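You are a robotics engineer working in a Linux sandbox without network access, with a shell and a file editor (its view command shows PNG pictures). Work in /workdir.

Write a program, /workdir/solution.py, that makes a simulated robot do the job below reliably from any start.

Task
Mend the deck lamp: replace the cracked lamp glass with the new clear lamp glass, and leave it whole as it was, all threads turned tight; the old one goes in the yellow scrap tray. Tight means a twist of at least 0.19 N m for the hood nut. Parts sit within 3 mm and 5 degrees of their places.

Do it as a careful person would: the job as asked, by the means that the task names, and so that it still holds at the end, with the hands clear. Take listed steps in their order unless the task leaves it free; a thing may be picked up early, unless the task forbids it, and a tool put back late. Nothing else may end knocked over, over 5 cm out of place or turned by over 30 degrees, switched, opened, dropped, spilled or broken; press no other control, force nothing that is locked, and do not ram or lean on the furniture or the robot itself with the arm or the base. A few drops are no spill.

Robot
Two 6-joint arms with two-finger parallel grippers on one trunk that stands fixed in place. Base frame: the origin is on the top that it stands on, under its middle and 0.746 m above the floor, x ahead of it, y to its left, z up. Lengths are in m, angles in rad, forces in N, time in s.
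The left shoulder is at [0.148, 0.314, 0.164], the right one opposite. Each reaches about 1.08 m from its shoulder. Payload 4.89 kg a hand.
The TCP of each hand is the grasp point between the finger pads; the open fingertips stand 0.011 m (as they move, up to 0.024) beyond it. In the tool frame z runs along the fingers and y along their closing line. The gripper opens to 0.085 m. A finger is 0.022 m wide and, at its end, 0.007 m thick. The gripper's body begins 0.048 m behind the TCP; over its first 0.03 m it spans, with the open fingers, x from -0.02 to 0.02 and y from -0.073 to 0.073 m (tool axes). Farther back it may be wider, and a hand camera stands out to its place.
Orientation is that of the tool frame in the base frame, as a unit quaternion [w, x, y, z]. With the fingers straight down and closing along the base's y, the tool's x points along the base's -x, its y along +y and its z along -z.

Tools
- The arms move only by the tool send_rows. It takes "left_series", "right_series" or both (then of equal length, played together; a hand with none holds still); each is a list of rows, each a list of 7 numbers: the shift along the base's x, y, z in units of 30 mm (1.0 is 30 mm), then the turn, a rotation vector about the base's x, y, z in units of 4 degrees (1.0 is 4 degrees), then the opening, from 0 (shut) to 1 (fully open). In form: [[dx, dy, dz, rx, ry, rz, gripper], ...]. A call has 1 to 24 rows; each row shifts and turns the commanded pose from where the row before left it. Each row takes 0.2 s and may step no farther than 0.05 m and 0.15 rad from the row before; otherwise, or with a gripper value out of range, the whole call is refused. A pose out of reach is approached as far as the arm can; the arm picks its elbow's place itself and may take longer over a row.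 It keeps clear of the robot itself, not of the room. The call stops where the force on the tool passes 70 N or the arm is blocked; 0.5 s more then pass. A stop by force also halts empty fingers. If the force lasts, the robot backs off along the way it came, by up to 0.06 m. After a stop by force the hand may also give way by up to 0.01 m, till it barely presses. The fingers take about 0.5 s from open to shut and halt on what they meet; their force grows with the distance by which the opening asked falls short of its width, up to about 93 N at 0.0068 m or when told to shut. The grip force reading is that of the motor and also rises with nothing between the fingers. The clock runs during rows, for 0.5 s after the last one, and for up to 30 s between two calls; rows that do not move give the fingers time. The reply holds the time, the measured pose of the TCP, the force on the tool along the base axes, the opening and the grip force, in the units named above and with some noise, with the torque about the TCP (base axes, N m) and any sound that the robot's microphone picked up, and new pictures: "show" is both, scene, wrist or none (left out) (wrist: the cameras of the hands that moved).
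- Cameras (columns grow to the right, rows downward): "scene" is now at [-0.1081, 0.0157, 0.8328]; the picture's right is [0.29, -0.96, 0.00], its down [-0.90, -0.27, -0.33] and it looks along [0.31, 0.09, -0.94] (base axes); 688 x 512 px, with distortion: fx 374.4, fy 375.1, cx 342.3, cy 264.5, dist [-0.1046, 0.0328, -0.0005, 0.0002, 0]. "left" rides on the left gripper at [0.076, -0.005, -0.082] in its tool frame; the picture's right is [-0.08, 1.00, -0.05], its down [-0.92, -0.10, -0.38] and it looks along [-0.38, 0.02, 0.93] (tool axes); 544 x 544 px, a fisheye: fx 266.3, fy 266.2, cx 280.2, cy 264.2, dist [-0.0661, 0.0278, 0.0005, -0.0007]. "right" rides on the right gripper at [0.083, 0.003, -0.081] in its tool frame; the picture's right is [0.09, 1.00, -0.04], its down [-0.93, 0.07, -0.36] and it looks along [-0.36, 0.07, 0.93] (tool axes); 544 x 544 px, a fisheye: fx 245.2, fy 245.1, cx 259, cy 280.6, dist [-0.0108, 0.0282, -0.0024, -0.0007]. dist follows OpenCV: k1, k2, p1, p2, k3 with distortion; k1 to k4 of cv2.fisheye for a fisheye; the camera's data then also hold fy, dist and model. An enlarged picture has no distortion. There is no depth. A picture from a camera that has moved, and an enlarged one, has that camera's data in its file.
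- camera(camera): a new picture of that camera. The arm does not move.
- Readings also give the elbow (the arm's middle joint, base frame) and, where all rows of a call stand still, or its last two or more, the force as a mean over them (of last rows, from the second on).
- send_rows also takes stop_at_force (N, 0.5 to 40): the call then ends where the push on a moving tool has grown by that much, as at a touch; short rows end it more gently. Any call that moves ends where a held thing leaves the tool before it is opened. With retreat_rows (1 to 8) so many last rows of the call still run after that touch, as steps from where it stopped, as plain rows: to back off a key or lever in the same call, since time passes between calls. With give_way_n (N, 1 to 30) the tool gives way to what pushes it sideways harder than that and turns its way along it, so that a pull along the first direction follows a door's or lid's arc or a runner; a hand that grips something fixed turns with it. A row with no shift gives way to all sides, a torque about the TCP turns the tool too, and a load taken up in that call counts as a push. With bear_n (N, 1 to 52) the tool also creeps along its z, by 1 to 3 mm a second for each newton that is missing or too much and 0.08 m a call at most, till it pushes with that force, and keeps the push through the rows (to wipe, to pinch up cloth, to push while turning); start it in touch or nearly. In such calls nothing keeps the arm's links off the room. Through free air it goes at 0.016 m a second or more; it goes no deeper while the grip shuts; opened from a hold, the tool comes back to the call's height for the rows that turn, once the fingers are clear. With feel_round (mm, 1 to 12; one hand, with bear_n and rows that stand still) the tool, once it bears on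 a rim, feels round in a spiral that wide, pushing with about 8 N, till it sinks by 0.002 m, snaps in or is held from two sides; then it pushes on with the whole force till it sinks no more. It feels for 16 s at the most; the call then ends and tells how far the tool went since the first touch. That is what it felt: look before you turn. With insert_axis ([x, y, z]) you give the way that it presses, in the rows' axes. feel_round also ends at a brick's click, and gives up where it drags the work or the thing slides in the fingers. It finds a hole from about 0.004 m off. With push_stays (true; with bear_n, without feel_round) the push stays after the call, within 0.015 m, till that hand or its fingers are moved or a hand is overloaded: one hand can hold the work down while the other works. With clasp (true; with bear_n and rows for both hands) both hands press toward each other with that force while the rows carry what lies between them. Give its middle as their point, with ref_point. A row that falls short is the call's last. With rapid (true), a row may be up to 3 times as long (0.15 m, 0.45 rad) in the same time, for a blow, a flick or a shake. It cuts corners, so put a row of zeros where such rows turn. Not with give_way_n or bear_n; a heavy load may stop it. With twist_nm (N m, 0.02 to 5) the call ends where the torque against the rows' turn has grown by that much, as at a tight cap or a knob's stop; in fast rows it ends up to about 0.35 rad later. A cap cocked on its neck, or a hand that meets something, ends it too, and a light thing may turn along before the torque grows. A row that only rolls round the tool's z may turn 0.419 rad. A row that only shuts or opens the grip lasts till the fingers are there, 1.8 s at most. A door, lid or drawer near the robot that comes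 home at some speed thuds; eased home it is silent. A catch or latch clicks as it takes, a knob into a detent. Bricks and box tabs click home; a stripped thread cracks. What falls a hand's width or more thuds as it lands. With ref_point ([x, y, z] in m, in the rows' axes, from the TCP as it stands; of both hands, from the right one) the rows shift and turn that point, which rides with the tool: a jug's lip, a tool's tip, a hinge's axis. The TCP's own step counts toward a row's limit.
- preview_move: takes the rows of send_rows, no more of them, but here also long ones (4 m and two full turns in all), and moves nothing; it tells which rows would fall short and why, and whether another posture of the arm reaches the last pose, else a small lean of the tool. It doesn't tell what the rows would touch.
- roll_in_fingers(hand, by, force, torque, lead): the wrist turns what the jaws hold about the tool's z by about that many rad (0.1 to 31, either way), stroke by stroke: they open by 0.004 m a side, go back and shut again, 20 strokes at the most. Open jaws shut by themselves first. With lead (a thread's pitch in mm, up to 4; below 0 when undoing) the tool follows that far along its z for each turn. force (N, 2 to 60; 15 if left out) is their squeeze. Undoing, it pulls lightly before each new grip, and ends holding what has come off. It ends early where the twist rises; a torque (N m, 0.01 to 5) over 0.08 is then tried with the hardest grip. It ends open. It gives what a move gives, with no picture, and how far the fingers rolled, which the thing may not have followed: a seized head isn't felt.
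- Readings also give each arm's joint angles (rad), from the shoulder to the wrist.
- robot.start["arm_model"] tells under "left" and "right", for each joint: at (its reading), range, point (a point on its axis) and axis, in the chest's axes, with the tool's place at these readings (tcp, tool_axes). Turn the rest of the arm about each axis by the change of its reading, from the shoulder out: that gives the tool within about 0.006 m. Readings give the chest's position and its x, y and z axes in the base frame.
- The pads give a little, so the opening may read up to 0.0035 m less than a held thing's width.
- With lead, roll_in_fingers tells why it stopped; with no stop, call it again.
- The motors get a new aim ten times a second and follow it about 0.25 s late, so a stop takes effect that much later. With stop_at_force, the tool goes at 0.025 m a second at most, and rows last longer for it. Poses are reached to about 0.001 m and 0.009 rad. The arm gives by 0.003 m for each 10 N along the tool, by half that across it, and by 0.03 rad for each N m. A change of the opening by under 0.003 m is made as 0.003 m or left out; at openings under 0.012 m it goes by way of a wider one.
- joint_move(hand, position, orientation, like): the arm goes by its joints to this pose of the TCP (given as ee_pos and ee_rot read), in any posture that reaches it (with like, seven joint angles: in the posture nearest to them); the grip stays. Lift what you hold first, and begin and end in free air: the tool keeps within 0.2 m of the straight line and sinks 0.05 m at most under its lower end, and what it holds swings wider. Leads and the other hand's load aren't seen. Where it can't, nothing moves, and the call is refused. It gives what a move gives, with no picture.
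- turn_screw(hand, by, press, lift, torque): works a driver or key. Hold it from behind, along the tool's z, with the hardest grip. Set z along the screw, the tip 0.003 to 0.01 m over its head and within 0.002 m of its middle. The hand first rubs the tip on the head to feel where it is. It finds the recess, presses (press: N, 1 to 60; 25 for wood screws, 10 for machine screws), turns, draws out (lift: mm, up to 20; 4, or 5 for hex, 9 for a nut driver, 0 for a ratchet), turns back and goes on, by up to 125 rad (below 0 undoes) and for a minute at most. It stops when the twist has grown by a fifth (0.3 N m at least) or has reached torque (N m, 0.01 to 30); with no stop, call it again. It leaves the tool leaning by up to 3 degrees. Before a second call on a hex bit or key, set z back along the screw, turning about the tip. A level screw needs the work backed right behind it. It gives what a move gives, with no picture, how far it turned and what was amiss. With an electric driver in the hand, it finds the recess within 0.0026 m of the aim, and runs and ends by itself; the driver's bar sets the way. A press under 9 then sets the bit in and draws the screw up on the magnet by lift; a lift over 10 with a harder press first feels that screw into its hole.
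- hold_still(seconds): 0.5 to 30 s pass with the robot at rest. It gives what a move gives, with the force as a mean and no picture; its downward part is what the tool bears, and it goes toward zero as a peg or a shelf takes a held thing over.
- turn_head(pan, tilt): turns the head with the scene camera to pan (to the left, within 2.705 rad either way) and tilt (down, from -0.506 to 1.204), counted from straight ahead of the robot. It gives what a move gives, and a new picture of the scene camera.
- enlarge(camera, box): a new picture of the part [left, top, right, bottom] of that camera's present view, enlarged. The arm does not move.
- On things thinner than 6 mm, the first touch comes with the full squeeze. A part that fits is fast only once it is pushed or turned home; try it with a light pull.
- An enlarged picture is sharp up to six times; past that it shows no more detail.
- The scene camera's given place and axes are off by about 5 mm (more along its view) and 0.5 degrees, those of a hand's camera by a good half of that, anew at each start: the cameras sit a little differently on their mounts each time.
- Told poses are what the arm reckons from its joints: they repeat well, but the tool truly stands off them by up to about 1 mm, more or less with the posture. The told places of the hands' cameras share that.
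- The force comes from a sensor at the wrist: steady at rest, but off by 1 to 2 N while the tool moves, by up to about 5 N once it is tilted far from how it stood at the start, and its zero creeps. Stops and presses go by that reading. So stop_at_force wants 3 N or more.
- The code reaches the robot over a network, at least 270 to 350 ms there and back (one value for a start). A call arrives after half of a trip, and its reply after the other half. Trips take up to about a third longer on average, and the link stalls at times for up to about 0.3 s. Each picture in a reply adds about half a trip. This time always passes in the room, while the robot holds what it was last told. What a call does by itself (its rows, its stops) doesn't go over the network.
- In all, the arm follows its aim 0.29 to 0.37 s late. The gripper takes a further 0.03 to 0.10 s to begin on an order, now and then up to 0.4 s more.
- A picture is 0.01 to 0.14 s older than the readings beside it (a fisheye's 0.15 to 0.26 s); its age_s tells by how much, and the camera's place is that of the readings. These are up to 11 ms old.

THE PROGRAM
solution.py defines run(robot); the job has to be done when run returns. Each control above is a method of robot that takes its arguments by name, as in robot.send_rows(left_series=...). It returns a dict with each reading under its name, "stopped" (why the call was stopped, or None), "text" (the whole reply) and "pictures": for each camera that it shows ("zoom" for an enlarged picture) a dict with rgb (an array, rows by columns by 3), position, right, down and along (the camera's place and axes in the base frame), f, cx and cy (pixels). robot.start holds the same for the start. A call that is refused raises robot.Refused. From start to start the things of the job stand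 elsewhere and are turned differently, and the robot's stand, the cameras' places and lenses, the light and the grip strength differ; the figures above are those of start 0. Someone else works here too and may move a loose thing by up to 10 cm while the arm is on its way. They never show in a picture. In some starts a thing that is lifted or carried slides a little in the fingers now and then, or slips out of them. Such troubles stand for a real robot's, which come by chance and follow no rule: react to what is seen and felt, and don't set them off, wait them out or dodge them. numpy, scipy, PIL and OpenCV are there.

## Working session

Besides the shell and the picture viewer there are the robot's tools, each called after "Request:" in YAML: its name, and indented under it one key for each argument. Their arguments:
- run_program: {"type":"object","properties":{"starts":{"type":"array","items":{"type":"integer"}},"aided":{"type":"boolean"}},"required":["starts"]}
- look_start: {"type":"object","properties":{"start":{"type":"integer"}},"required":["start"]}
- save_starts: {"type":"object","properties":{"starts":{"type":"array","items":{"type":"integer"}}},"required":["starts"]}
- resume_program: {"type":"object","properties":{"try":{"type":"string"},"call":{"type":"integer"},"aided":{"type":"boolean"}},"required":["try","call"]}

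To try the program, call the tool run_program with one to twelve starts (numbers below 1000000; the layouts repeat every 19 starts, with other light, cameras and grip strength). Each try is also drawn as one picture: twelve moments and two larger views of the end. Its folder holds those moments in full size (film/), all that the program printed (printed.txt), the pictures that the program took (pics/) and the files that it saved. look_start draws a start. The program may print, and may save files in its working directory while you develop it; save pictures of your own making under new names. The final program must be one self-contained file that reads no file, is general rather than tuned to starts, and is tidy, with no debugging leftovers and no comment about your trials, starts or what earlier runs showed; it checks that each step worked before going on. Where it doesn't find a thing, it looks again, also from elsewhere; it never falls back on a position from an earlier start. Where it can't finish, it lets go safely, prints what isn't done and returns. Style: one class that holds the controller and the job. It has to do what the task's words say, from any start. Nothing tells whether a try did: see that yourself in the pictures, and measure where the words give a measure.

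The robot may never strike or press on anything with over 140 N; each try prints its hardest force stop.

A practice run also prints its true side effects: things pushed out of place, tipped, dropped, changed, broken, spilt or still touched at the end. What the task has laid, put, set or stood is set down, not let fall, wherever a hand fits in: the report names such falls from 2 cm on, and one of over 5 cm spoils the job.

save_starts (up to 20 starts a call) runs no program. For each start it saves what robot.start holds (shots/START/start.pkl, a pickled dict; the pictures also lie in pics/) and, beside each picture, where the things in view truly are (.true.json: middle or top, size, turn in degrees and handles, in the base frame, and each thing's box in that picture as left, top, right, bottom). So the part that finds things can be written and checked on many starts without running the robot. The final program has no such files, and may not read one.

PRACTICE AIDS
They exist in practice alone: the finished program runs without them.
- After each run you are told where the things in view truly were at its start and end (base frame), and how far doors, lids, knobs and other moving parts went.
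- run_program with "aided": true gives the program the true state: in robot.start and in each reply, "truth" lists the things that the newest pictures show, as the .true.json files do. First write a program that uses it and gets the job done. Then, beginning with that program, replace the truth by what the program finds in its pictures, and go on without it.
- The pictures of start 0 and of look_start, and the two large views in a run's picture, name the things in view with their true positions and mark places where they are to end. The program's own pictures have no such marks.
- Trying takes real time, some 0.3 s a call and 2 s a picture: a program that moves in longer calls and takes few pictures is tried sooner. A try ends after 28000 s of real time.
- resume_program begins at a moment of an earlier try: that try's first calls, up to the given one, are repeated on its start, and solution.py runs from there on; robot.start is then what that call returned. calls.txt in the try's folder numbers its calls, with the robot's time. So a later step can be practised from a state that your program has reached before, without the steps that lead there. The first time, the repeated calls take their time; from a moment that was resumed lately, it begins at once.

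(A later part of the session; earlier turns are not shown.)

```bash
cd /workdir/runs; cat 022_start1/log.txt; cat 022_start10/log.txt | grep -E 'FIND|CAL|NOROUTE|==='
```

```text
=== 0 raise the arms
1 [2] raise_arms l p[315.2 296.3 591.2] y-0.0  F[-0.6  0.   0.3] T0.0 w85.0 g0 
2 [6] raise_arms r p[359.8 -286.0 541.6] y-0.0 [-0.2  0. ] F[ 0.2  0.2 -0.1] T0.0 w85.0 g0 
=== 1 find the lamp
3 [8] survey_lamp.open r p[359.9 -286.0 541.5] y-0.0 [-0.1  0. ] F[0.1 0.2 0. ] T0.0 w50.3 g0 
5   FIND WHOLE_LAMP s ok 0.52 [174.8 132.3 0.0] a[-6.0 0.0 0.0] s0.955 d[4.0 -3.1 0.0] 
  LEAF [508.8 203.5 0.0] a[-9.3 0.0 0.0] s1.091 0.8957581963037513
  TRAY True ((181.20001220703125, -128.39999389648438), (169.63961791992188, 146.21115112304688), 12.528807640075684)
7 [15] survey_lamp.calibrate.view_nuts.travel r p[168.7 72.4 224.9] y84.1 [-0.1  0.1] F[-0.1  0.1 -0.2] T0.02 w50.3 g0 
8   FIND NUT r ok 0.87 [157.9 67.4 147.6] a[-6.0 0.0 0.0] s0.955 d[-10.6 -5.5 -3.2] err[0.9 0.4 -0.4] y-96 t0
9 [18] survey_lamp.calibrate.view_nuts.travel r p[157.4 67.9 181.6] y41.8 [0.1 0. ] F[0.3 0.3 0. ] T0.02 w50.3 g0 
10   FIND NUT r ok 0.83 [157.8 66.6 148.1] a[-6.0 0.0 0.0] s0.955 d[-0.2 -0.8 0.5] err[0.8 -0.4 0.1] y-96 t0
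11 [22] survey_lamp.calibrate.view_nuts.travel r p[157.6 67.5 181.6] y125.8 [-0.3  0. ] F[-0.3  0.1 -0.3] T0.0 w50.3 g0 
12   FIND NUT r ok 0.80 [158.1 67.5 148.1] a[-6.0 0.0 0.0] s0.955 d[0.2 0.1 0.5] err[1.1 0.5 0.1] y-96 t0
13 [25] survey_lamp.calibrate.view_nuts.travel r p[157.7 67.6 177.1] y84.2 [0.2 0.1] F[0.  0.3 0. ] T0.0 w50.3 g0 
14   FIND NUT r ok 0.86 [158.1 67.3 147.7] a[-6.0 0.0 0.0] s0.955 d[0.2 -0.2 0.1] err[1.1 0.3 -0.3] y-96 t0
15 [28] survey_lamp.calibrate.view_nuts.travel r p[164.1 126.8 221.5] y83.8 [ 0.1 -0.6] F[-0.1  0.   0.1] T0.01 w50.3 g0 
16   FIND NUT r ok 0.74 [157.9 66.7 147.7] a[-6.0 0.0 0.0] s0.955 d[0.0 -0.7 0.1] err[0.9 -0.3 -0.3] y-96 t0
17   FIND NUT r ok 0.78 [171.3 185.7 147.5] a[-6.0 0.0 0.0] s0.955 d[0.8 -0.3 -0.0] err[0.3 0.7 -0.5] y-96 t0
18 [32] survey_lamp.calibrate.view_nuts.travel r p[164.0 126.7 221.2] y164.0 [-0.4 -0.1] F[-0.2 -0.2 -0.1] T0.0 w50.3 g0 
19   FIND NUT r ok 0.85 [157.7 67.8 147.3] a[-6.0 0.0 0.0] s0.955 d[-0.3 0.3 -0.2] err[0.7 0.8 -0.7] y-96 t0
20   FIND NUT r ok 0.75 [171.3 186.3 148.2] a[-6.0 0.0 0.0] s0.955 d[0.8 0.2 0.7] err[0.3 1.3 0.2] y-96 t0
  CAL [0.3 0.8 0.4] [-0.06 -0.13  0.05] s 0.9495 res [-0.13 -0.21 -0.08  0.21 -0.01  0.04 -0.09 -0.01  0.04  0.04  0.01 -0.1  -0.04  0.1   0.04 -0.04 -0.04 -0.11  0.02  0.08 -0.1   0.02  0.02  0.16  0.08  0.   -0.02 -0.05  0.02]
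21 [35] survey_lamp.calibrate.open r p[163.9 126.7 221.1] y164.0 [-0.4 -0.1] F[-0.2 -0.2 -0.2] T0.0 w14.4 g0 
22 [39] survey_lamp.calibrate.travel r p[157.5 67.6 185.2] y83.7 [0.1 0.1] F[ 0.   0.  -0.1] T0.0 w14.4 g0 
23 [42] survey_lamp.calibrate.shift r p[158.1 67.8 171.2] y83.7 [0. 0.] F[ 0.2 -0.2  1. ] T0.02 w14.4 g0 stopped in row 15 (right hand): the force on the tool changed by as mu
24 [44] survey_lamp.calibrate.shift r p[157.7 67.3 190.7] y83.7 [0. 0.] F[-0.3  0.  -0.5] T0.0 w14.4 g0 
25 [45] survey_lamp.open r p[157.8 67.4 191.1] y83.7 [0. 0.] F[-0.2  0.  -0.2] T0.01 w50.3 g0 
26 [49] survey_lamp.rest.travel r p[359.9 -285.8 541.9] y-0.0 [0. 0.] F[ 0.2 -0.1 -0.2] T0.0 w50.3 g0 
27   FIND WHOLE_LAMP s ok 0.43 [176.2 132.2 -3.3] a[-6.3 0.0 0.0] s0.950 d[12.2 5.7 0.0] 
=== 2 swing the left arm aside
28 [55] make_way.rest.travel l p[-206.1 323.2 591.6] y-132.0  F[0.1 0.  0.4] T-0.01 w85.0 g0 
=== 3 find the tray and the clear glass
  TRAY True ((169.99639892578125, -134.78338623046875), (170.6234893798828, 147.34121704101562), 12.26477336883545)
  LEAF [499.1 199.0 -3.3] a[-9.3 0.0 0.0] s1.094 0.8983118624758167
30   FIND GLASS s ok 0.81 [156.3 335.7 78.4] a[-6.3 0.0 0.0] s0.950 d[-7.7 59.2 0.0] err[-0.7 4.7 -1.6] y-136 t0
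31   FIND GLASS s ok 0.78 [156.2 335.5 78.4] a[-6.3 0.0 0.0] s0.950 d[-0.0 -0.2 0.0] err[-0.8 4.5 -1.6] y-136 t0
=== 4 hold the lamp
32 [60] hold_lamp.open l p[-206.1 323.0 591.6] y-131.8  F[-0.  -0.2  0.4] T0.0 w0.0 g38 
33 [66] hold_lamp.travel l p[40.4 157.1 130.8] y-172.9  F[0.3 1.8 0.2] T-0.2 w0.0 g39 
34 [68] hold_lamp.travel l p[96.6 140.3 72.8] y168.2  F[0.4 3.  0.7] T-0.41 w0.0 g39 
35 [70] hold_lamp.shift l p[96.5 140.3 72.8] y168.2  F[0.4 3.1 0.5] T-0.44 w0.0 g39 
36 [72] hold_lamp.shift l p[96.5 140.2 62.3] y168.2  F[0.5 2.9 1.2] T-0.43 w0.0 g39 stopped in row 8 (left hand): the force on the tool changed by as much
37 [74] hold_lamp.press.shift l p[96.3 140.3 61.9] y168.8  F[-1.8  5.8 21.2] T-0.36 w0.0 g38 
38 [76] hold_lamp.press.shift l p[96.2 140.4 61.8] y169.0  F[ 0.9  2.1 22.1] T-0.38 w0.0 g38 
=== 0 raise the arms
=== 1 find the lamp
5   FIND WHOLE_LAMP s ok 0.50 [144.9 33.5 0.0] a[-6.2 0.0 0.0] s0.885 d[5.3 -2.2 0.0] 
8   FIND NUT r ok 0.82 [144.9 -20.6 137.1] a[-6.2 0.0 0.0] s0.885 d[5.9 0.8 -2.7] err[-0.1 1.4 0.1] y-96 t0
10   FIND NUT r ok 0.81 [145.4 -20.9 137.8] a[-6.2 0.0 0.0] s0.885 d[0.5 -0.3 0.7] err[0.4 1.1 0.8] y-96 t0
12   FIND NUT r ok 0.78 [144.4 -21.5 138.4] a[-6.2 0.0 0.0] s0.885 d[-0.5 -0.8 1.3] err[-0.6 0.5 1.4] y-96 t0
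14   FIND NUT r ok 0.76 [144.8 -20.9 137.9] a[-6.2 0.0 0.0] s0.885 d[-0.0 -0.2 0.8] err[-0.2 1.1 0.9] y-96 t0
16   FIND NUT r ok 0.74 [144.7 -21.7 137.3] a[-6.2 0.0 0.0] s0.885 d[-0.2 -1.1 0.1] err[-0.3 0.3 0.3] y-96 t0
17   FIND NUT r ok 0.74 [155.7 88.6 137.3] a[-6.2 0.0 0.0] s0.885 d[-1.1 -0.8 0.2] err[-0.3 1.6 0.3] y-96 t0
19   FIND NUT r ok 0.79 [144.0 -23.1 137.7] a[-6.2 0.0 0.0] s0.885 d[-0.9 -2.5 0.6] err[-1.0 -1.1 0.7] y-96 t0
20   FIND NUT r ok 0.78 [155.2 86.9 137.7] a[-6.2 0.0 0.0] s0.885 d[-1.6 -2.4 0.5] err[-0.8 -0.1 0.7] y-96 t0
  CAL [0.1 0.7 0.3] [-0.17  0.23  0.01] s 0.8705 res [ 0.09 -0.04 -0.08 -0.06  0.13 -0.09  0.05 -0.1   0.11  0.03  0.06 -0.09  0.02 -0.05 -0.01 -0.02 -0.02 -0.1  -0.13 -0.01  0.08  0.    0.01  0.14  0.03 -0.   -0.06  0.08  0.  ]
27   FIND WHOLE_LAMP s ok 0.32 [146.2 35.0 -1.0] a[-5.8 0.0 0.0] s0.870 d[-4.4 2.6 0.0] 
=== 2 swing the left arm aside
=== 3 find the tray and the clear glass
30   FIND GLASS s ok 0.89 [238.4 158.3 73.8] a[-5.8 0.0 0.0] s0.870 d[87.8 -24.1 0.0] err[1.4 0.3 -0.2] y-116 t0
31   FIND GLASS s ok 0.73 [238.2 158.2 73.8] a[-5.8 0.0 0.0] s0.870 d[-0.2 -0.1 0.0] err[1.2 0.2 -0.2] y-116 t0
=== 4 hold the lamp
```

Request:
run_program:
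  starts: [0,4,6,13,15,16,3,2]
  aided: true

```text
start 0: the program ran to its end; ended at 20 s after 11 calls; force stops 0; side effects: none; picture: runs/023_start0/film.png
truly, at the start (base frame, m): clear lamp glass middle [0.023, 0.291, 0.032], turned -46.0 degrees; lamp hood middle [0.023, 0.153, 0.136], turned -83.0 degrees; hood nut middle [0.017, 0.207, 0.126], turned -83.0 degrees; hood nut middle [0.03, 0.098, 0.126], turned -83.0 degrees; cracked lamp glass middle [0.023, 0.153, 0.076], turned -83.0 degrees; yellow scrap tray top [0.171, -0.118, -0.002], turned -91.0 degrees; leaflet middle [0.356, 0.245, 0.119], turned -85.0 degrees
truly, at the end (base frame, m): clear lamp glass middle [0.023, 0.291, 0.032], turned -46.0 degrees; lamp hood middle [0.023, 0.153, 0.136], turned -83.0 degrees; hood nut middle [0.017, 0.207, 0.126], turned -83.0 degrees; hood nut middle [0.03, 0.098, 0.126], turned -83.0 degrees; cracked lamp glass middle [0.023, 0.153, 0.076], turned -83.0 degrees; yellow scrap tray top [0.171, -0.118, -0.002], turned -91.0 degrees; deck lamp middle [0.023, 0.153, 0.063], turned -83.0 degrees; scrap tray middle [0.171, -0.118, 0.009], turned -91.0 degrees; leaflet middle [0.356, 0.245, 0.119], turned -85.0 degrees
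Stopped: there is no clear way for the right arm. Not done: find the lamp; swing the left arm aside; find the tray and the clear glass; hold the lamp.

start 4: the program ran to its end; ended at 79 s after 37 calls; force stops 0; side effects: dl tank is still touched; picture: runs/023_start4/film.png
truly, at the start (base frame, m): clear lamp glass middle [0.187, 0.347, 0.041], turned -91.0 degrees; lamp hood middle [0.145, 0.147, 0.159], turned -91.0 degrees; hood nut middle [0.146, 0.209, 0.148], turned -91.0 degrees; hood nut middle [0.145, 0.085, 0.148], turned -91.0 degrees; cracked lamp glass middle [0.145, 0.147, 0.091], turned -91.0 degrees; yellow scrap tray top [0.142, -0.143, 0.003], turned -91.0 degrees; leaflet middle [0.444, 0.144, 0.122], turned -91.0 degrees
truly, at the end (base frame, m): clear lamp glass middle [0.187, 0.347, 0.041], turned -91.0 degrees; lamp hood middle [0.146, 0.146, 0.159], turned -90.0 degrees; hood nut middle [0.146, 0.208, 0.148], turned -90.0 degrees; hood nut middle [0.145, 0.083, 0.148], turned -90.0 degrees; cracked lamp glass middle [0.146, 0.146, 0.091], turned -90.0 degrees; yellow scrap tray top [0.142, -0.143, 0.003], turned -91.0 degrees; deck lamp middle [0.146, 0.146, 0.076], turned -90.0 degrees; scrap tray middle [0.142, -0.143, 0.014], turned -91.0 degrees; leaflet middle [0.444, 0.144, 0.122], turned -91.0 degrees
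The lamp is mended and the cracked glass is in the tray.

start 6: the program ran to its end; ended at 78 s after 37 calls; force stops 0; side effects: dl tank is still touched; picture: runs/023_start6/film.png
truly, at the start (base frame, m): clear lamp glass middle [0.172, 0.339, 0.04], turned -89.0 degrees; lamp hood middle [0.134, 0.138, 0.158], turned -89.0 degrees; hood nut middle [0.133, 0.201, 0.147], turned -89.0 degrees; hood nut middle [0.135, 0.076, 0.147], turned -89.0 degrees; cracked lamp glass middle [0.134, 0.138, 0.089], turned -89.0 degrees; yellow scrap tray top [0.138, -0.152, 0.0], turned -89.0 degrees; leaflet middle [0.433, 0.142, 0.13], turned -89.0 degrees; deck lamp middle [0.134, 0.138, 0.075], turned -89.0 degrees
truly, at the end (base frame, m): clear lamp glass middle [0.172, 0.339, 0.04], turned -89.0 degrees; lamp hood middle [0.134, 0.138, 0.158], turned -89.0 degrees; hood nut middle [0.133, 0.201, 0.147], turned -89.0 degrees; hood nut middle [0.135, 0.076, 0.147], turned -89.0 degrees; cracked lamp glass middle [0.134, 0.138, 0.089], turned -89.0 degrees; yellow scrap tray top [0.138, -0.152, 0.0], turned -89.0 degrees; deck lamp middle [0.134, 0.138, 0.075], turned -89.0 degrees; scrap tray middle [0.138, -0.152, 0.012], turned -89.0 degrees; leaflet middle [0.433, 0.142, 0.13], turned -89.0 degrees
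The lamp is mended and the cracked glass is in the tray.

start 13: the program ran to its end; ended at 78 s after 39 calls; force stops 0; side effects: dl tank is still touched; picture: runs/023_start13/film.png
truly, at the start (base frame, m): clear lamp glass middle [0.186, 0.341, 0.036], turned -92.0 degrees; lamp hood middle [0.14, 0.142, 0.152], turned -92.0 degrees; hood nut middle [0.142, 0.204, 0.141], turned -92.0 degrees; hood nut middle [0.138, 0.081, 0.141], turned -92.0 degrees; cracked lamp glass middle [0.14, 0.142, 0.085], turned -92.0 degrees; yellow scrap tray top [0.131, -0.147, -0.003], turned -92.0 degrees; leaflet middle [0.438, 0.133, 0.13], turned -92.0 degrees; deck lamp middle [0.14, 0.142, 0.07], turned -92.0 degrees
truly, at the end (base frame, m): clear lamp glass middle [0.186, 0.341, 0.036], turned -92.0 degrees; lamp hood middle [0.14, 0.142, 0.152], turned -92.0 degrees; hood nut middle [0.142, 0.204, 0.141], turned -92.0 degrees; hood nut middle [0.138, 0.081, 0.141], turned -92.0 degrees; cracked lamp glass middle [0.14, 0.142, 0.084], turned -92.0 degrees; yellow scrap tray top [0.131, -0.147, -0.003], turned -92.0 degrees; deck lamp middle [0.14, 0.142, 0.07], turned -92.0 degrees; scrap tray middle [0.131, -0.147, 0.007], turned -92.0 degrees; leaflet middle [0.438, 0.133, 0.13], turned -92.0 degrees
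The lamp is mended and the cracked glass is in the tray.

start 15: the program ran to its end; ended at 76 s after 37 calls; force stops 0; side effects: dl tank is still touched; picture: runs/023_start15/film.png
truly, at the start (base frame, m): clear lamp glass middle [0.183, 0.341, 0.037], turned -100.0 degrees; lamp hood middle [0.108, 0.149, 0.144], turned -92.0 degrees; hood nut middle [0.11, 0.205, 0.134], turned -92.0 degrees; hood nut middle [0.107, 0.093, 0.134], turned -92.0 degrees; cracked lamp glass middle [0.108, 0.149, 0.082], turned -92.0 degrees; yellow scrap tray top [0.082, -0.152, 0.003], turned -79.0 degrees; leaflet middle [0.375, 0.19, 0.122], turned -100.0 degrees; deck lamp middle [0.108, 0.149, 0.069], turned -92.0 degrees
truly, at the end (base frame, m): clear lamp glass middle [0.183, 0.341, 0.037], turned -100.0 degrees; lamp hood middle [0.108, 0.149, 0.143], turned -92.0 degrees; hood nut middle [0.11, 0.205, 0.134], turned -92.0 degrees; hood nut middle [0.107, 0.093, 0.134], turned -92.0 degrees; cracked lamp glass middle [0.108, 0.149, 0.082], turned -92.0 degrees; yellow scrap tray top [0.082, -0.152, 0.003], turned -79.0 degrees; deck lamp middle [0.108, 0.149, 0.069], turned -92.0 degrees; scrap tray middle [0.082, -0.152, 0.014], turned -79.0 degrees; leaflet middle [0.375, 0.19, 0.122], turned -100.0 degrees
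The lamp is mended and the cracked glass is in the tray.

start 16: the program ran to its end; ended at 147 s after 82 calls; force stops 0; side effects: none; picture: runs/023_start16/film.png
truly, at the start (base frame, m): clear lamp glass middle [0.213, 0.354, 0.032], turned -76.0 degrees; lamp hood middle [0.091, 0.142, 0.141], turned -90.0 degrees; hood nut middle [0.092, 0.199, 0.131], turned -90.0 degrees; hood nut middle [0.091, 0.084, 0.131], turned -90.0 degrees; cracked lamp glass middle [0.091, 0.14, 0.078], turned -90.0 degrees; yellow scrap tray top [0.184, -0.104, -0.003], turned -82.0 degrees; leaflet middle [0.39, 0.279, 0.119], turned -99.0 degrees; scrap tray middle [0.184, -0.104, 0.009], turned -82.0 degrees; deck lamp middle [0.091, 0.142, 0.065], turned -90.0 degrees
truly, at the end (base frame, m): clear lamp glass middle [0.213, 0.354, 0.032], turned -76.0 degrees; lamp hood middle [0.091, 0.142, 0.141], turned -90.0 degrees; hood nut middle [0.092, 0.199, 0.131], turned -90.0 degrees; hood nut middle [0.091, 0.084, 0.131], turned -90.0 degrees; cracked lamp glass middle [0.091, 0.14, 0.078], turned -90.0 degrees; yellow scrap tray top [0.184, -0.104, -0.003], turned -82.0 degrees; deck lamp middle [0.091, 0.142, 0.065], turned -90.0 degrees; scrap tray middle [0.184, -0.104, 0.009], turned -82.0 degrees; leaflet middle [0.39, 0.279, 0.119], turned -99.0 degrees
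Stopped: the fingers do not get around the hood. Not done: swing the left arm aside; find the tray and the clear glass; hold the lamp.

start 3: the program ran to its end; ended at 86 s after 38 calls; force stops 0; side effects: dl tank is still touched; picture: runs/023_start3/film.png
truly, at the start (base frame, m): clear lamp glass middle [0.142, 0.208, 0.04], turned -124.0 degrees; lamp hood middle [0.137, 0.054, 0.154], turned -91.0 degrees; hood nut middle [0.138, 0.115, 0.143], turned -91.0 degrees; hood nut middle [0.137, -0.006, 0.143], turned -91.0 degrees; cracked lamp glass middle [0.137, 0.054, 0.088], turned -91.0 degrees; yellow scrap tray top [0.095, -0.238, 0.003], turned -105.0 degrees; leaflet middle [0.476, 0.133, 0.123], turned -91.0 degrees
truly, at the end (base frame, m): clear lamp glass middle [0.142, 0.208, 0.04], turned -124.0 degrees; lamp hood middle [0.137, 0.054, 0.154], turned -91.0 degrees; hood nut middle [0.138, 0.115, 0.143], turned -91.0 degrees; hood nut middle [0.137, -0.006, 0.143], turned -91.0 degrees; cracked lamp glass middle [0.137, 0.054, 0.088], turned -91.0 degrees; yellow scrap tray top [0.095, -0.238, 0.003], turned -105.0 degrees; deck lamp middle [0.137, 0.054, 0.074], turned -91.0 degrees; scrap tray middle [0.095, -0.238, 0.014], turned -105.0 degrees; leaflet middle [0.476, 0.133, 0.123], turned -91.0 degrees
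The lamp is mended and the cracked glass is in the tray.

start 2: the program ran to its end; ended at 36 s after 19 calls; force stops 0; side effects: none; picture: runs/023_start2/film.png
truly, at the start (base frame, m): clear lamp glass middle [0.262, 0.318, 0.037], turned -65.0 degrees; lamp hood middle [0.137, 0.129, 0.146], turned -94.0 degrees; hood nut middle [0.142, 0.187, 0.136], turned -94.0 degrees; hood nut middle [0.133, 0.072, 0.136], turned -94.0 degrees; cracked lamp glass middle [0.137, 0.129, 0.083], turned -94.0 degrees; yellow scrap tray top [0.177, -0.057, 0.002], turned -97.0 degrees; leaflet middle [0.427, 0.07, 0.14], turned -102.0 degrees
truly, at the end (base frame, m): clear lamp glass middle [0.262, 0.318, 0.037], turned -65.0 degrees; lamp hood middle [0.137, 0.129, 0.146], turned -94.0 degrees; hood nut middle [0.142, 0.187, 0.136], turned -94.0 degrees; hood nut middle [0.133, 0.072, 0.136], turned -94.0 degrees; cracked lamp glass middle [0.137, 0.129, 0.083], turned -94.0 degrees; yellow scrap tray top [0.177, -0.057, 0.002], turned -97.0 degrees; deck lamp middle [0.137, 0.129, 0.07], turned -94.0 degrees; scrap tray middle [0.177, -0.057, 0.014], turned -97.0 degrees; leaflet middle [0.427, 0.07, 0.14], turned -102.0 degrees
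Stopped: there is no clear way for the right arm. Not done: find the lamp; swing the left arm aside; find the tray and the clear glass; hold the lamp.
```

```bash
cd /workdir/runs; cut -c1-220 023_start0/log.txt | grep -v '^    '; echo; cut -c1-220 023_start2/log.txt | grep -v '^    '| tail -28; echo; cut -c1-200 023_start16/log.txt | sed -n 6,62p
```

```text
=== 0 raise the arms
1 [2] raise_arms l p[337.7 476.6 592.3] y-0.0  F[-0.4  0.1 -0.4] T-0.01 w85.0 g0 
2 [6] raise_arms r p[360.1 -285.4 541.6] y0.0 [-0.1  0.1] F[-0.3 -0.2  0.3] T0.0 w85.0 g0 
=== 1 find the lamp
3 [7] survey_lamp.open r p[360.0 -285.4 541.6] y-0.0 [0.1 0.1] F[-0.5 -0.4  0.3] T0.0 w50.3 g0 
5   FIND WHOLE_LAMP s ok 0.56 [23.8 158.1 0.0] a[7.2 0.0 0.0] s0.877 d[4.9 1.6 0.0] 
  LEAF [360.1 252.9 0.0] a[4.7 0.0 0.0] s0.984 0.5156806982456397
  TRAY True ((172.0, -110.0), (140.0, 168.0), 90.0)
7 [15] survey_lamp.calibrate.view_nuts.travel r p[64.6 93.5 229.1] y92.1 [ 0.2 -0.3] F[-0.3  0.1 -0.1] T0.01 w50.3 g0 
   >> right hand out of reach, approached as far as the arm can: row 18 (row 18: the arm would meet the other arm; short by 0.04 m and 0.087 rad)
8 [16] survey_lamp.calibrate.view_nuts.travel r p[64.9 93.5 229.4] y91.9 [ 0.1 -0.2] F[0.2 0.  0.2] T0.0 w50.3 g0 
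   >> right hand out of reach, approached as far as the arm can: row 1 (row 1: the arm would meet the other arm; short by 0.039 m and 0.087 rad)
9 [17] survey_lamp.calibrate.view_nuts.travel r p[64.9 93.5 229.3] y91.9 [ 0.1 -0.2] F[-0.1  0.  -0.1] T0.0 w50.3 g0 
   >> right hand out of reach, approached as far as the arm can: row 1 (row 1: the arm would meet the other arm; short by 0.039 m and 0.087 rad)
Traceback (most recent call last):
  File "solution.py", line 1210, in run
  File "solution.py", line 1281, in run
  File "solution.py", line 1090, in survey_lamp
  File "solution.py", line 672, in calibrate
  File "solution.py", line 655, in view_nuts
  File "solution.py", line 486, in travel
RuntimeError: there is no clear way for the right arm

10 [19] let_go.let_go.lift_hand.open r p[64.9 93.5 229.3] y91.9 [ 0.1 -0.2] F[0.  0.1 0. ] T0.0 w58.5 g0 
11 [20] let_go.let_go.lift_hand.shift r p[64.9 93.6 230.3] y91.9 [ 0.1 -0.2] F[0.  0.  0.1] T0.0 w58.5 g1 
   >> right hand out of reach, approached as far as the arm can: row 1 (row 1: the arm would meet the other arm; short by 0.004 m and 0.0 rad)

  LEAF [431.6 71.2 0.0] a[-11.5 0.0 0.0] s1.131 0.9497081124059435
  TRAY True ((179.36582946777344, -57.707313537597656), (151.95379638671875, 169.6228485107422), 83.6598129272461)
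7 [17] survey_lamp.calibrate.view_nuts.travel r p[134.6 70.2 219.9] y86.0 [ 0.1 -0.1] F[ 0.6 -0.6 -0.1] T0.01 w50.5 g0 
8   FIND NUT r ok 0.81 [133.3 73.2 138.0] a[-3.8 0.0 0.0] s0.918 d[-1.1 2.6 -7.1] err[0.3 1.2 -5.0] y-94 t0
9 [20] survey_lamp.calibrate.view_nuts.travel r p[132.9 73.3 171.9] y44.5 [-0.1 -0.3] F[-0.2  0.4 -0.6] T0.0 w50.5 g0 
10   FIND NUT r ok 0.80 [133.3 72.3 138.9] a[-3.8 0.0 0.0] s0.918 d[0.0 -0.9 1.0] err[0.3 0.3 -4.1] y-94 t0
11 [25] survey_lamp.calibrate.view_nuts.travel r p[132.8 73.2 171.5] y127.8 [-0.4 -0.1] F[ 0.1 -0.3 -0.1] T0.0 w50.5 g0 
12   FIND NUT r ok 0.75 [132.6 72.7 138.9] a[-3.8 0.0 0.0] s0.918 d[-0.7 -0.5 0.9] err[-0.4 0.7 -4.1] y-94 t0
13 [28] survey_lamp.calibrate.view_nuts.travel r p[133.7 73.5 167.4] y86.1 [0.1 0.2] F[ 0.2  0.4 -0.6] T-0.01 w50.5 g0 
14   FIND NUT r ok 0.78 [133.2 72.9 138.6] a[-3.8 0.0 0.0] s0.918 d[-0.1 -0.3 0.6] err[0.2 0.9 -4.4] y-94 t0
15 [30] survey_lamp.calibrate.view_nuts.travel r p[135.9 109.2 210.4] y86.2 [ 0.1 -0.1] F[ 0.5  0.  -0.3] T0.0 w50.5 g0 
   >> right hand out of reach, approached as far as the arm can: row 4 (row 4: the arm would meet the other arm; short by 0.022 m and 0.0 rad)
16 [32] survey_lamp.calibrate.view_nuts.travel r p[135.9 109.2 210.4] y86.2 [ 0.2 -0. ] F[ 0.7  0.1 -0.2] T0.0 w50.5 g0 
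   >> right hand out of reach, approached as far as the arm can: row 1 (row 1: the arm would meet the other arm; short by 0.021 m and 0.0 rad)
17 [33] survey_lamp.calibrate.view_nuts.travel r p[135.9 109.2 210.4] y86.2 [ 0.2 -0. ] F[ 0.6 -0.1 -0.3] T0.0 w50.5 g0 
   >> right hand out of reach, approached as far as the arm can: row 1 (row 1: the arm would meet the other arm; short by 0.021 m and 0.0 rad)
Traceback (most recent call last):
  File "solution.py", line 1210, in run
  File "solution.py", line 1281, in run
  File "solution.py", line 1090, in survey_lamp
  File "solution.py", line 672, in calibrate
  File "solution.py", line 655, in view_nuts
  File "solution.py", line 486, in travel
RuntimeError: there is no clear way for the right arm

18 [34] let_go.let_go.lift_hand.open r p[135.9 109.2 210.4] y86.2 [ 0.2 -0. ] F[ 0.8 -0.1 -0.4] T-0.01 w58.5 g0 
19 [36] let_go.let_go.lift_hand.shift r p[136.0 109.5 211.4] y86.2 [ 0.2 -0. ] F[ 0.9 -0.2 -0.5] T-0.01 w58.5 g0 
   >> right hand out of reach, approached as far as the arm can: row 1 (row 1: the arm would meet the other arm; short by 0.003 m and 0.0 rad)

5   FIND WHOLE_LAMP s ok 0.56 [92.4 135.3 0.0] a[-0.3 0.0 0.0] s0.906 d[7.1 -0.3 0.0] 
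  LEAF [389.3 271.6 0.0] a[-9.6 0.0 0.0] s0.987 0.8629272605956574
  TRAY True ((184.10037231445312, -104.76952362060547), (189.00765991210938, 132.2708740234375), 7.431407928466797)
7 [17] survey_lamp.calibrate.view_nuts.travel r p[92.5 78.4 217.4] y89.7 [0.4 0.1] F[ 0.3 -0.1  0.2] T-0.01 w50.4 g0 
8   FIND NUT r ok 0.80 [91.6 82.2 140.7] a[-0.3 0.0 0.0] s0.906 d[-0.5 3.5 -2.5] err[0.6 -1.8 2.7] y-90 t0
9 [20] survey_lamp.calibrate.view_nuts.travel r p[91.7 82.5 174.7] y47.6 [-0.2 -0.2] F[ 0.  -0.2  0.1] T-0.01 w50.4 g0 
10   FIND NUT r ok 0.83 [90.1 82.1 139.8] a[-0.3 0.0 0.0] s0.906 d[-1.5 -0.1 -0.9] err[-0.9 -1.9 1.8] y-90 t0
11 [25] survey_lamp.calibrate.view_nuts.travel r p[91.6 82.5 174.5] y131.8 [-0.4 -0.1] F[-0.1 -0.2  0.2] T0.0 w50.4 g0 
12   FIND NUT r ok 0.76 [92.6 83.2 140.4] a[-0.3 0.0 0.0] s0.906 d[1.0 1.0 -0.3] err[1.6 -0.8 2.4] y-90 t0
13 [28] survey_lamp.calibrate.view_nuts.travel r p[91.8 82.8 170.0] y89.8 [-0.1 -0.1] F[ 0.3 -0.1 -0.1] T-0.01 w50.4 g0 
14   FIND NUT r ok 0.81 [91.6 82.3 139.6] a[-0.3 0.0 0.0] s0.906 d[0.0 0.2 -1.1] err[0.6 -1.7 1.6] y-90 t0
15 [30] survey_lamp.calibrate.view_nuts.travel r p[91.8 138.2 214.7] y90.0 [ 0.1 -0.1] F[ 0.1 -0.3 -0.2] T-0.02 w50.4 g0 
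16   FIND NUT r ok 0.77 [91.7 83.0 140.1] a[-0.3 0.0 0.0] s0.906 d[0.1 0.8 -0.6] err[0.7 -1.0 2.1] y-90 t0
17   FIND NUT r ok 0.76 [92.3 196.5 140.4] a[-0.3 0.0 0.0] s0.906 d[0.2 1.1 -0.3] err[0.3 -2.5 2.4] y-90 t0
18 [35] survey_lamp.calibrate.view_nuts.travel r p[91.7 139.3 214.4] y169.6 [ 0. -0.] F[ 0.2 -0.6 -0.1] T-0.02 w50.4 g0 
19   FIND NUT r ok 0.77 [92.6 85.4 140.5] a[-0.3 0.0 0.0] s0.906 d[1.0 3.2 -0.1] err[1.6 1.4 2.5] y-90 t0
20   FIND NUT r ok 0.78 [93.3 198.6 140.9] a[-0.3 0.0 0.0] s0.906 d[1.2 3.2 0.3] err[1.3 -0.4 2.9] y-90 t0
  CAL [1.0 0.8 0.4] [-0.12  0.   -0.15] s 0.9178 res [ 0.02 -0.04  0.02 -0.05  0.05 -0.07 -0.01 -0.1   0.13  0.07  0.07 -0.13 -0.01  0.04 -0.09 -0.01 -0.01 -0.11 -0.05  0.01  0.06  0.02 -0.02  0.12  0
21 [38] survey_lamp.calibrate.open r p[91.7 139.3 214.4] y169.6 [ 0. -0.] F[ 0.2 -0.6 -0. ] T-0.02 w14.3 g0 
22 [42] survey_lamp.calibrate.travel r p[90.9 84.5 175.1] y89.4 [0.1 0.2] F[-0.5  0.   0.2] T-0.02 w14.3 g0 
23 [46] survey_lamp.calibrate.shift r p[91.0 84.5 162.1] y89.4 [0.  0.2] F[ 0.2 -0.1  0.8] T-0.01 w14.3 g0 stopped in row 14 (right hand): the force on the tool changed by as mu
24 [47] survey_lamp.calibrate.shift r p[91.0 84.2 182.0] y89.4 [0.1 0.2] F[-0.2 -0.1 -0.3] T-0.02 w14.3 g0 
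25 [49] survey_lamp.open r p[91.0 84.3 182.0] y89.4 [0.1 0.2] F[-0.2 -0.2 -0.4] T-0.01 w50.4 g0 
26 [53] survey_lamp.rest.travel r p[359.5 -286.2 542.5] y0.1 [ 0.  -0.1] F[ 0.1  0.1 -0.1] T-0.01 w50.4 g0 
27   FIND WHOLE_LAMP s ok 0.53 [94.2 136.3 -7.4] a[-0.4 0.0 0.0] s0.918 d[3.2 -5.1 0.0] 
=== 2 swing the left arm aside
28 [56] make_way.surround.open r p[359.6 -286.1 542.4] y0.2 [-0.1 -0.3] F[-0.2  0.2 -0.3] T0.0 w50.4 g0 
29 [61] make_way.surround.travel r p[91.5 142.1 212.1] y149.3 [-0.3 -0.3] F[ 0.1 -0.2  0.3] T-0.02 w50.4 g0 
30   FIND HOOD r NONE 0.36 [90.8 141.3 124.1] a[-0.6 0.0 0.0] s0.918 d[-0.2 -0.1 0.3] err[-0.2 -0.7 0.5] y-90 t0
31 [66] surround.sight_lamp_again.rest.travel r p[359.5 -286.7 542.7] y0.2 [-0.2  0.1] F[-0.1  0.1  0.2] T0.01 w50.4 g0 
32 [72] sight_lamp_again.let_lamp_go.rest.travel l p[-205.8 323.2 591.9] y-131.7  F[ 0.3 -0.6 -0.3] T0.02 w85.1 g0 
34   FIND WHOLE_LAMP s ok 0.56 [91.1 141.4 -7.4] a[-0.4 0.0 0.0] s0.913 d[6.9 -1.0 0.0] 
35 [80] make_way.surround.travel r p[290.7 -13.6 345.8] y107.8 [-0.4  0.2] F[ 0.  -0.6  0.1] T-0.02 w50.4 g0 
36 [84] make_way.surround.travel r p[91.1 141.5 214.2] y179.3 [-0.  -0.1] F[ 0.5 -0.4  0.4] T-0.02 w50.4 g0 
37   FIND HOOD r ok 0.47 [91.9 141.5 124.2] a[-0.2 0.0 0.0] s0.918 d[0.8 0.1 0.4] err[0.9 -0.5 0.7] y-90 t0
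38 [86] make_way.surround.travel r p[92.3 142.1 205.0] y179.8 [-0.2  0.3] F[ 0.1 -0.4  0.7] T-0.01 w50.4 g0 
39 [89] make_way.surround.line.shift r p[92.2 140.4 170.5] y179.8 [-0.  -0.1] F[0.2 0.  0.7] T0.0 w50.4 g0 
40 [90] surround.settle.line.shift r p[91.5 141.6 169.1] y179.8 [-0.  -0.1] F[-0.2  0.   0.6] T-0.01 w50.4 g0 
41 [91] surround.settle.line.shift r p[92.5 141.8 169.0] y179.8 [-0.  -0.1] F[-0.2 -0.1  0.3] T-0.01 w50.4 g0 
42 [93] surround.settle.line.shift r p[91.7 141.4 170.0] y179.8 [-0.  -0.1] F[-0.1 -0.6 -0.1] T-0.01 w50.4 g0 
43   FIND HOOD r NONE 0.36 [91.2 141.5 123.5] a[-0.4 0.0 0.0] s0.918 d[-0.7 -0.0 -0.7] err[0.2 -0.5 -0.1] y-90 t0
44 [95] make_way.surround.line.shift r p[91.7 141.5 212.7] y179.8 [0.  0.1] F[-0.1 -0.2 -0.6] T-0.02 w50.4 g0 
45 [96] make_way.surround.travel r p[91.7 141.5 212.7] y179.8 [0.  0.1] F[-0.1 -0.2 -0.8] T-0.02 w50.4 g0 
46   FIND HOOD r ok 0.48 [91.6 141.6 124.2] a[-0.3 0.0 0.0] s0.918 d[0.5 0.2 0.3] err[0.6 -0.4 0.6] y-90 t0
47 [98] make_way.surround.travel r p[91.7 141.6 204.8] y179.8 [0.  0.1] F[ 0.  -0.5  0.3] T-0.01 w50.4 g0 
48 [101] make_way.surround.line.shift r p[91.5 141.5 170.0] y179.3 [0.  0.1] F[-0.1 -0.2  0.3] T-0.01 w50.4 g0 
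49 [102] surround.settle.line.shift r p[91.2 141.5 168.8] y179.8 [ 0.2 -0.3] F[ 0.  -0.2  0.1] T-0.04 w50.4 g0 
50 [103] surround.settle.line.shift r p[91.5 141.4 169.9] y179.8 [0.  0.1] F[0.4 0.  0.4] T-0.03 w50.4 g0 
51 [104] surround.settle.line.shift r p[91.5 141.3 169.8] y179.8 [0.  0.1] F[ 0.2 -0.2  0.4] T-0.03 w50.4 g0 
52   FIND HOOD r NONE 0.36 [91.2 141.6 123.7] a[-0.4 0.0 0.0] s0.918 d[-0.4 0.1 -0.5] err[0.2 -0.4 0.1] y-90 t0
53 [106] make_way.surround.line.shift r p[92.0 141.9 212.4] y179.8 [0.  0.1] F[-0.2 -0.4 -0.4] T-0.02 w50.4 g0 
54 [108] make_way.surround.travel r p[91.2 141.8 212.5] y179.8 [0.  0.1] F[-0.1 -0.1 -0.3] T-0.02 w50.4 g0 
55   FIND HOOD r ok 0.49 [91.3 141.7 123.8] a[-0.3 0.0 0.0] s0.918 d[0.2 0.3 -0.0] err[0.3 -0.3 0.3] y-90 t0
56 [110] make_way.surround.travel r p[91.2 141.8 204.5] y179.5 [-0.3 -0.1] F[0.2 0.  0.3] T0.0 w50.4 g0 
57 [112] make_way.surround.line.shift r p[91.3 141.9 169.3] y179.5 [0.2 0.1] F[-0.1 -0.1  0.8] T-0.02 w50.4 g0 
58 [114] surround.settle.line.shift r p[91.2 141.9 169.3] y180.0 [-0.3 -0.1] F[-0.1 -0.4  0.7] T0.0 w50.4 g0 
59 [115] surround.settle.line.shift r p[91.6 141.2 169.3] y179.5 [0.2 0.1] F[-0.1 -0.1  0.3] T0.0 w50.4 g0 
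```

```bash
cd /workdir/runs; for s in 4 6 13 15 3; do echo == $s; grep -E 'FIND (WH|GL)|CAL|NOROUTE|hold_lamp.(press|shift)|calibrate.shift' 023_start$s/log.txt | cut -c1-150; done
```

```text
== 4
5   FIND WHOLE_LAMP s ok 0.52 [148.2 149.0 0.0] a[-0.1 0.0 0.0] s1.003 d[1.8 -4.2 0.0] 
  CAL [-2.2 3.5 1.8] [-0.11  0.01  0.02] s 0.9929 res [-0.01 -0.27  0.04 -0.05 -0.03 -0.14  0.07  0.13  0.03 -0.1   0.11 -0.11  0.09  0.1   0.02  0.02
23 [47] survey_lamp.calibrate.shift r p[144.5 84.6 179.9] y89.5 [0.1 0.1] F[0.6 0.1 0.7] T0.01 w14.4 g0 stopped in row 20 (right hand): the force on t
24 [48] survey_lamp.calibrate.shift r p[144.2 84.2 200.2] y89.5 [0.1 0.1] F[ 0.3 -0.1 -0.2] T0.0 w14.4 g0 
27   FIND WHOLE_LAMP s ok 0.36 [149.1 148.8 -1.5] a[-0.6 0.0 0.0] s0.993 d[3.9 2.3 0.0] 
30   FIND GLASS s ok 0.80 [186.6 348.5 83.9] a[-0.6 0.0 0.0] s0.993 d[41.4 52.0 0.0] err[-0.4 1.5 -0.1] y-91 t0
31   FIND GLASS s ok 0.73 [186.5 348.4 83.9] a[-0.6 0.0 0.0] s0.993 d[-0.1 -0.1 0.0] err[-0.5 1.4 -0.1] y-91 t0
35 [74] hold_lamp.shift l p[75.0 157.5 75.2] y-30.6  F[-3.1  1.6 -2.8] T-0.18 w0.0 g52 
36 [77] hold_lamp.shift l p[74.6 157.2 64.6] y-30.6  F[-2.8  0.8 -2.4] T-0.19 w0.0 g52 stopped in row 8 (left hand): the force on the tool changed by 
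37 [79] hold_lamp.press.shift l p[74.5 156.5 64.1] y-30.9  F[-4.2  4.1 19. ] T-0.13 w0.0 g51 
== 6
5   FIND WHOLE_LAMP s ok 0.50 [131.0 127.0 0.0] a[0.7 0.0 0.0] s0.992 d[6.2 -1.1 0.0] 
  CAL [-0.4 1.9 0.7] [-0.55 -0.15 -0.2 ] s 1.0043 res [ 0.01  0.02 -0.11 -0.03  0.06 -0.17 -0.03 -0.11  0.08  0.15  0.02 -0.01 -0.02 -0.03  0.   -0.01
23 [46] survey_lamp.calibrate.shift r p[134.8 75.7 179.6] y90.7 [-0.   0.2] F[ 0.2 -0.6  0.7] T0.0 w14.4 g0 stopped in row 16 (right hand): the force 
24 [48] survey_lamp.calibrate.shift r p[134.7 75.4 199.3] y90.7 [-0.   0.2] F[-0.4 -0.4 -0.5] T-0.02 w14.4 g0 
27   FIND WHOLE_LAMP s ok 0.46 [131.7 127.6 -3.6] a[0.7 0.0 0.0] s1.004 d[-2.4 -10.8 0.0] 
30   FIND GLASS s ok 0.76 [171.9 337.1 82.8] a[0.7 0.0 0.0] s1.004 d[37.8 48.7 0.0] err[-0.1 -1.9 -0.2] y-89 t0
31   FIND GLASS s ok 0.75 [171.6 336.6 82.8] a[0.7 0.0 0.0] s1.004 d[-0.3 -0.5 0.0] err[-0.4 -2.4 -0.2] y-89 t0
34 [71] hold_lamp.shift l p[61.7 139.6 73.6] y-60.2  F[ 0.1 -0.7  0.8] T0.13 w0.0 g33 
35 [74] hold_lamp.shift l p[61.6 139.4 61.8] y-60.2  F[-0.6 -1.1  2.2] T0.17 w0.0 g33 stopped in row 9 (left hand): the force on the tool changed by a
36 [76] hold_lamp.press.shift l p[61.4 139.6 61.1] y-61.4  F[-1.7  5.  26.5] T0.27 w0.0 g33 
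37 [78] hold_lamp.press.shift l p[61.5 139.7 61.3] y-61.1  F[ 0.4  1.1 21. ] T0.17 w0.0 g33 
== 13
5   FIND WHOLE_LAMP s ok 0.52 [142.1 141.2 0.0] a[-1.5 0.0 0.0] s0.977 d[5.2 -1.5 0.0] 
  CAL [-0.7 1.1 0.4] [-0.05 -0.38 -0.28] s 0.9889 res [ 0.05  0.13 -0.12  0.09  0.02 -0.03 -0.11 -0.07 -0.   -0.01 -0.19  0.03 -0.02  0.06 -0.07 -0.08
23 [44] survey_lamp.calibrate.shift r p[138.5 80.5 173.2] y88.5 [0.1 0.1] F[0.  0.3 1.1] T0.0 w14.3 g0 stopped in row 11 (right hand): the force on th
24 [45] survey_lamp.calibrate.shift r p[138.4 80.0 192.8] y88.5 [0.1 0.2] F[ 0.1  0.2 -0.6] T-0.02 w14.3 g0 
27   FIND WHOLE_LAMP s ok 0.50 [144.1 142.4 -7.5] a[-1.8 0.0 0.0] s0.989 d[4.0 -0.1 0.0] 
30   FIND GLASS s ok 0.75 [185.4 341.0 77.5] a[-1.8 0.0 0.0] s0.989 d[45.3 48.5 0.0] err[-0.6 0.0 -0.5] y-92 t0
31   FIND GLASS s ok 0.83 [185.3 340.9 77.5] a[-1.8 0.0 0.0] s0.989 d[-0.2 -0.1 0.0] err[-0.7 -0.1 -0.5] y-92 t0
35 [70] hold_lamp.shift l p[70.8 158.9 69.1] y160.2  F[-1.8 -0.9 -0.3] T0.3 w0.0 g30 
36 [72] hold_lamp.shift l p[71.1 158.8 59.8] y160.2  F[-1.7 -1.   2. ] T0.27 w0.0 g31 stopped in row 8 (left hand): the force on the tool changed by a
37 [74] hold_lamp.press.shift l p[70.9 158.9 59.4] y160.4  F[-3.6  2.9 19.7] T0.32 w0.0 g39 
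38 [76] hold_lamp.press.shift l p[70.8 159.0 59.3] y160.7  F[ 1.1  0.4 23.2] T0.26 w0.0 g38 
39 [77] hold_lamp.press.shift l p[70.9 159.0 59.4] y160.7  F[-1.4 -0.9 19.8] T0.26 w0.0 g38 
== 15
5   FIND WHOLE_LAMP s ok 0.52 [111.7 142.2 0.0] a[-1.5 0.0 0.0] s0.896 d[4.4 -1.4 0.0] 
  CAL [-1.2 -0.8 -0.3] [-0.26  0.38  0.19] s 0.9002 res [-0.06 -0.1  -0.01  0.12 -0.11 -0.   -0.05  0.02  0.11 -0.04  0.07 -0.05  0.02  0.12 -0.16 -0.
23 [45] survey_lamp.calibrate.shift r p[106.9 92.9 164.8] y88.5 [-0.1  0.1] F[0.3 0.3 1.1] T0.01 w14.5 g0 stopped in row 13 (right hand): the force on
24 [46] survey_lamp.calibrate.shift r p[106.9 92.7 184.7] y88.5 [-0.1  0.1] F[0.5 0.  0.1] T-0.02 w14.5 g0 
27   FIND WHOLE_LAMP s ok 0.51 [112.2 142.6 -1.9] a[-1.6 0.0 0.0] s0.900 d[3.4 -6.4 0.0] 
30   FIND GLASS s ok 0.77 [184.2 341.2 75.5] a[-1.6 0.0 0.0] s0.900 d[75.4 42.3 0.0] err[1.2 0.2 -0.5] y-100 t0
31   FIND GLASS s ok 0.83 [183.8 340.7 75.5] a[-1.6 0.0 0.0] s0.900 d[-0.4 -0.5 0.0] err[0.8 -0.3 -0.5] y-100 t0
34 [70] hold_lamp.shift l p[42.5 154.6 69.9] y100.9  F[ 2.2  0.1 -0.1] T0.05 w0.0 g70 
35 [72] hold_lamp.shift l p[43.0 153.6 59.0] y100.9  F[ 1.5 -0.5  1.1] T0.15 w0.0 g70 stopped in row 8 (left hand): the force on the tool changed by a
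36 [74] hold_lamp.press.shift l p[42.6 153.5 58.1] y100.1  F[ 3.9  5.  27.6] T0.3 w0.0 g70 
37 [76] hold_lamp.press.shift l p[42.7 153.6 58.3] y100.2  F[ 3.   0.8 21.3] T0.22 w0.0 g70 
== 3
5   FIND WHOLE_LAMP s ok 0.47 [131.9 48.2 0.0] a[-0.8 0.0 0.0] s0.962 d[4.1 -2.5 0.0] 
  CAL [0.1 -0.9 -0.5] [-0.06  0.03 -0.27] s 0.9644 res [-0.07 -0.05  0.08  0.09 -0.01 -0.01 -0.12 -0.12  0.09  0.14  0.02 -0.08 -0.05  0.07 -0.15 -0.0
23 [48] survey_lamp.calibrate.shift r p[137.1 -5.9 175.0] y89.4 [0.1 0.1] F[-0.4 -0.6  0.9] T0.0 w14.4 g0 stopped in row 17 (right hand): the force on
24 [50] survey_lamp.calibrate.shift r p[137.2 -6.0 195.1] y89.4 [0.  0.2] F[-1.1 -0.7  0.4] T-0.01 w14.4 g0 
27   FIND WHOLE_LAMP s ok 0.46 [132.4 48.3 -1.9] a[-0.9 0.0 0.0] s0.964 d[-5.3 -6.2 0.0] 
30   FIND GLASS s ok 0.89 [142.6 207.6 81.1] a[-0.9 0.0 0.0] s0.964 d[5.0 3.1 0.0] err[0.6 -0.4 -0.9] y-124 t0
31   FIND GLASS s ok 0.87 [142.5 207.5 81.1] a[-0.9 0.0 0.0] s0.964 d[-0.2 -0.1 0.0] err[0.5 -0.5 -0.9] y-124 t0
35 [79] hold_lamp.shift l p[76.8 89.0 73.8] y100.8  F[-1.6  1.1  3.1] T0.09 w0.0 g38 
36 [82] hold_lamp.shift l p[76.7 89.1 63.1] y100.5  F[-1.2  1.   4.5] T0.08 w0.0 g38 stopped in row 8 (left hand): the force on the tool changed by as
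37 [84] hold_lamp.press.shift l p[76.5 89.4 62.6] y100.1  F[-1.2 -1.1 21.8] T0.0 w0.0 g38 
38 [86] hold_lamp.press.shift l p[76.5 89.3 62.6] y100.1  F[-3.9  2.5 24.1] T0.07 w0.0 g38 
```

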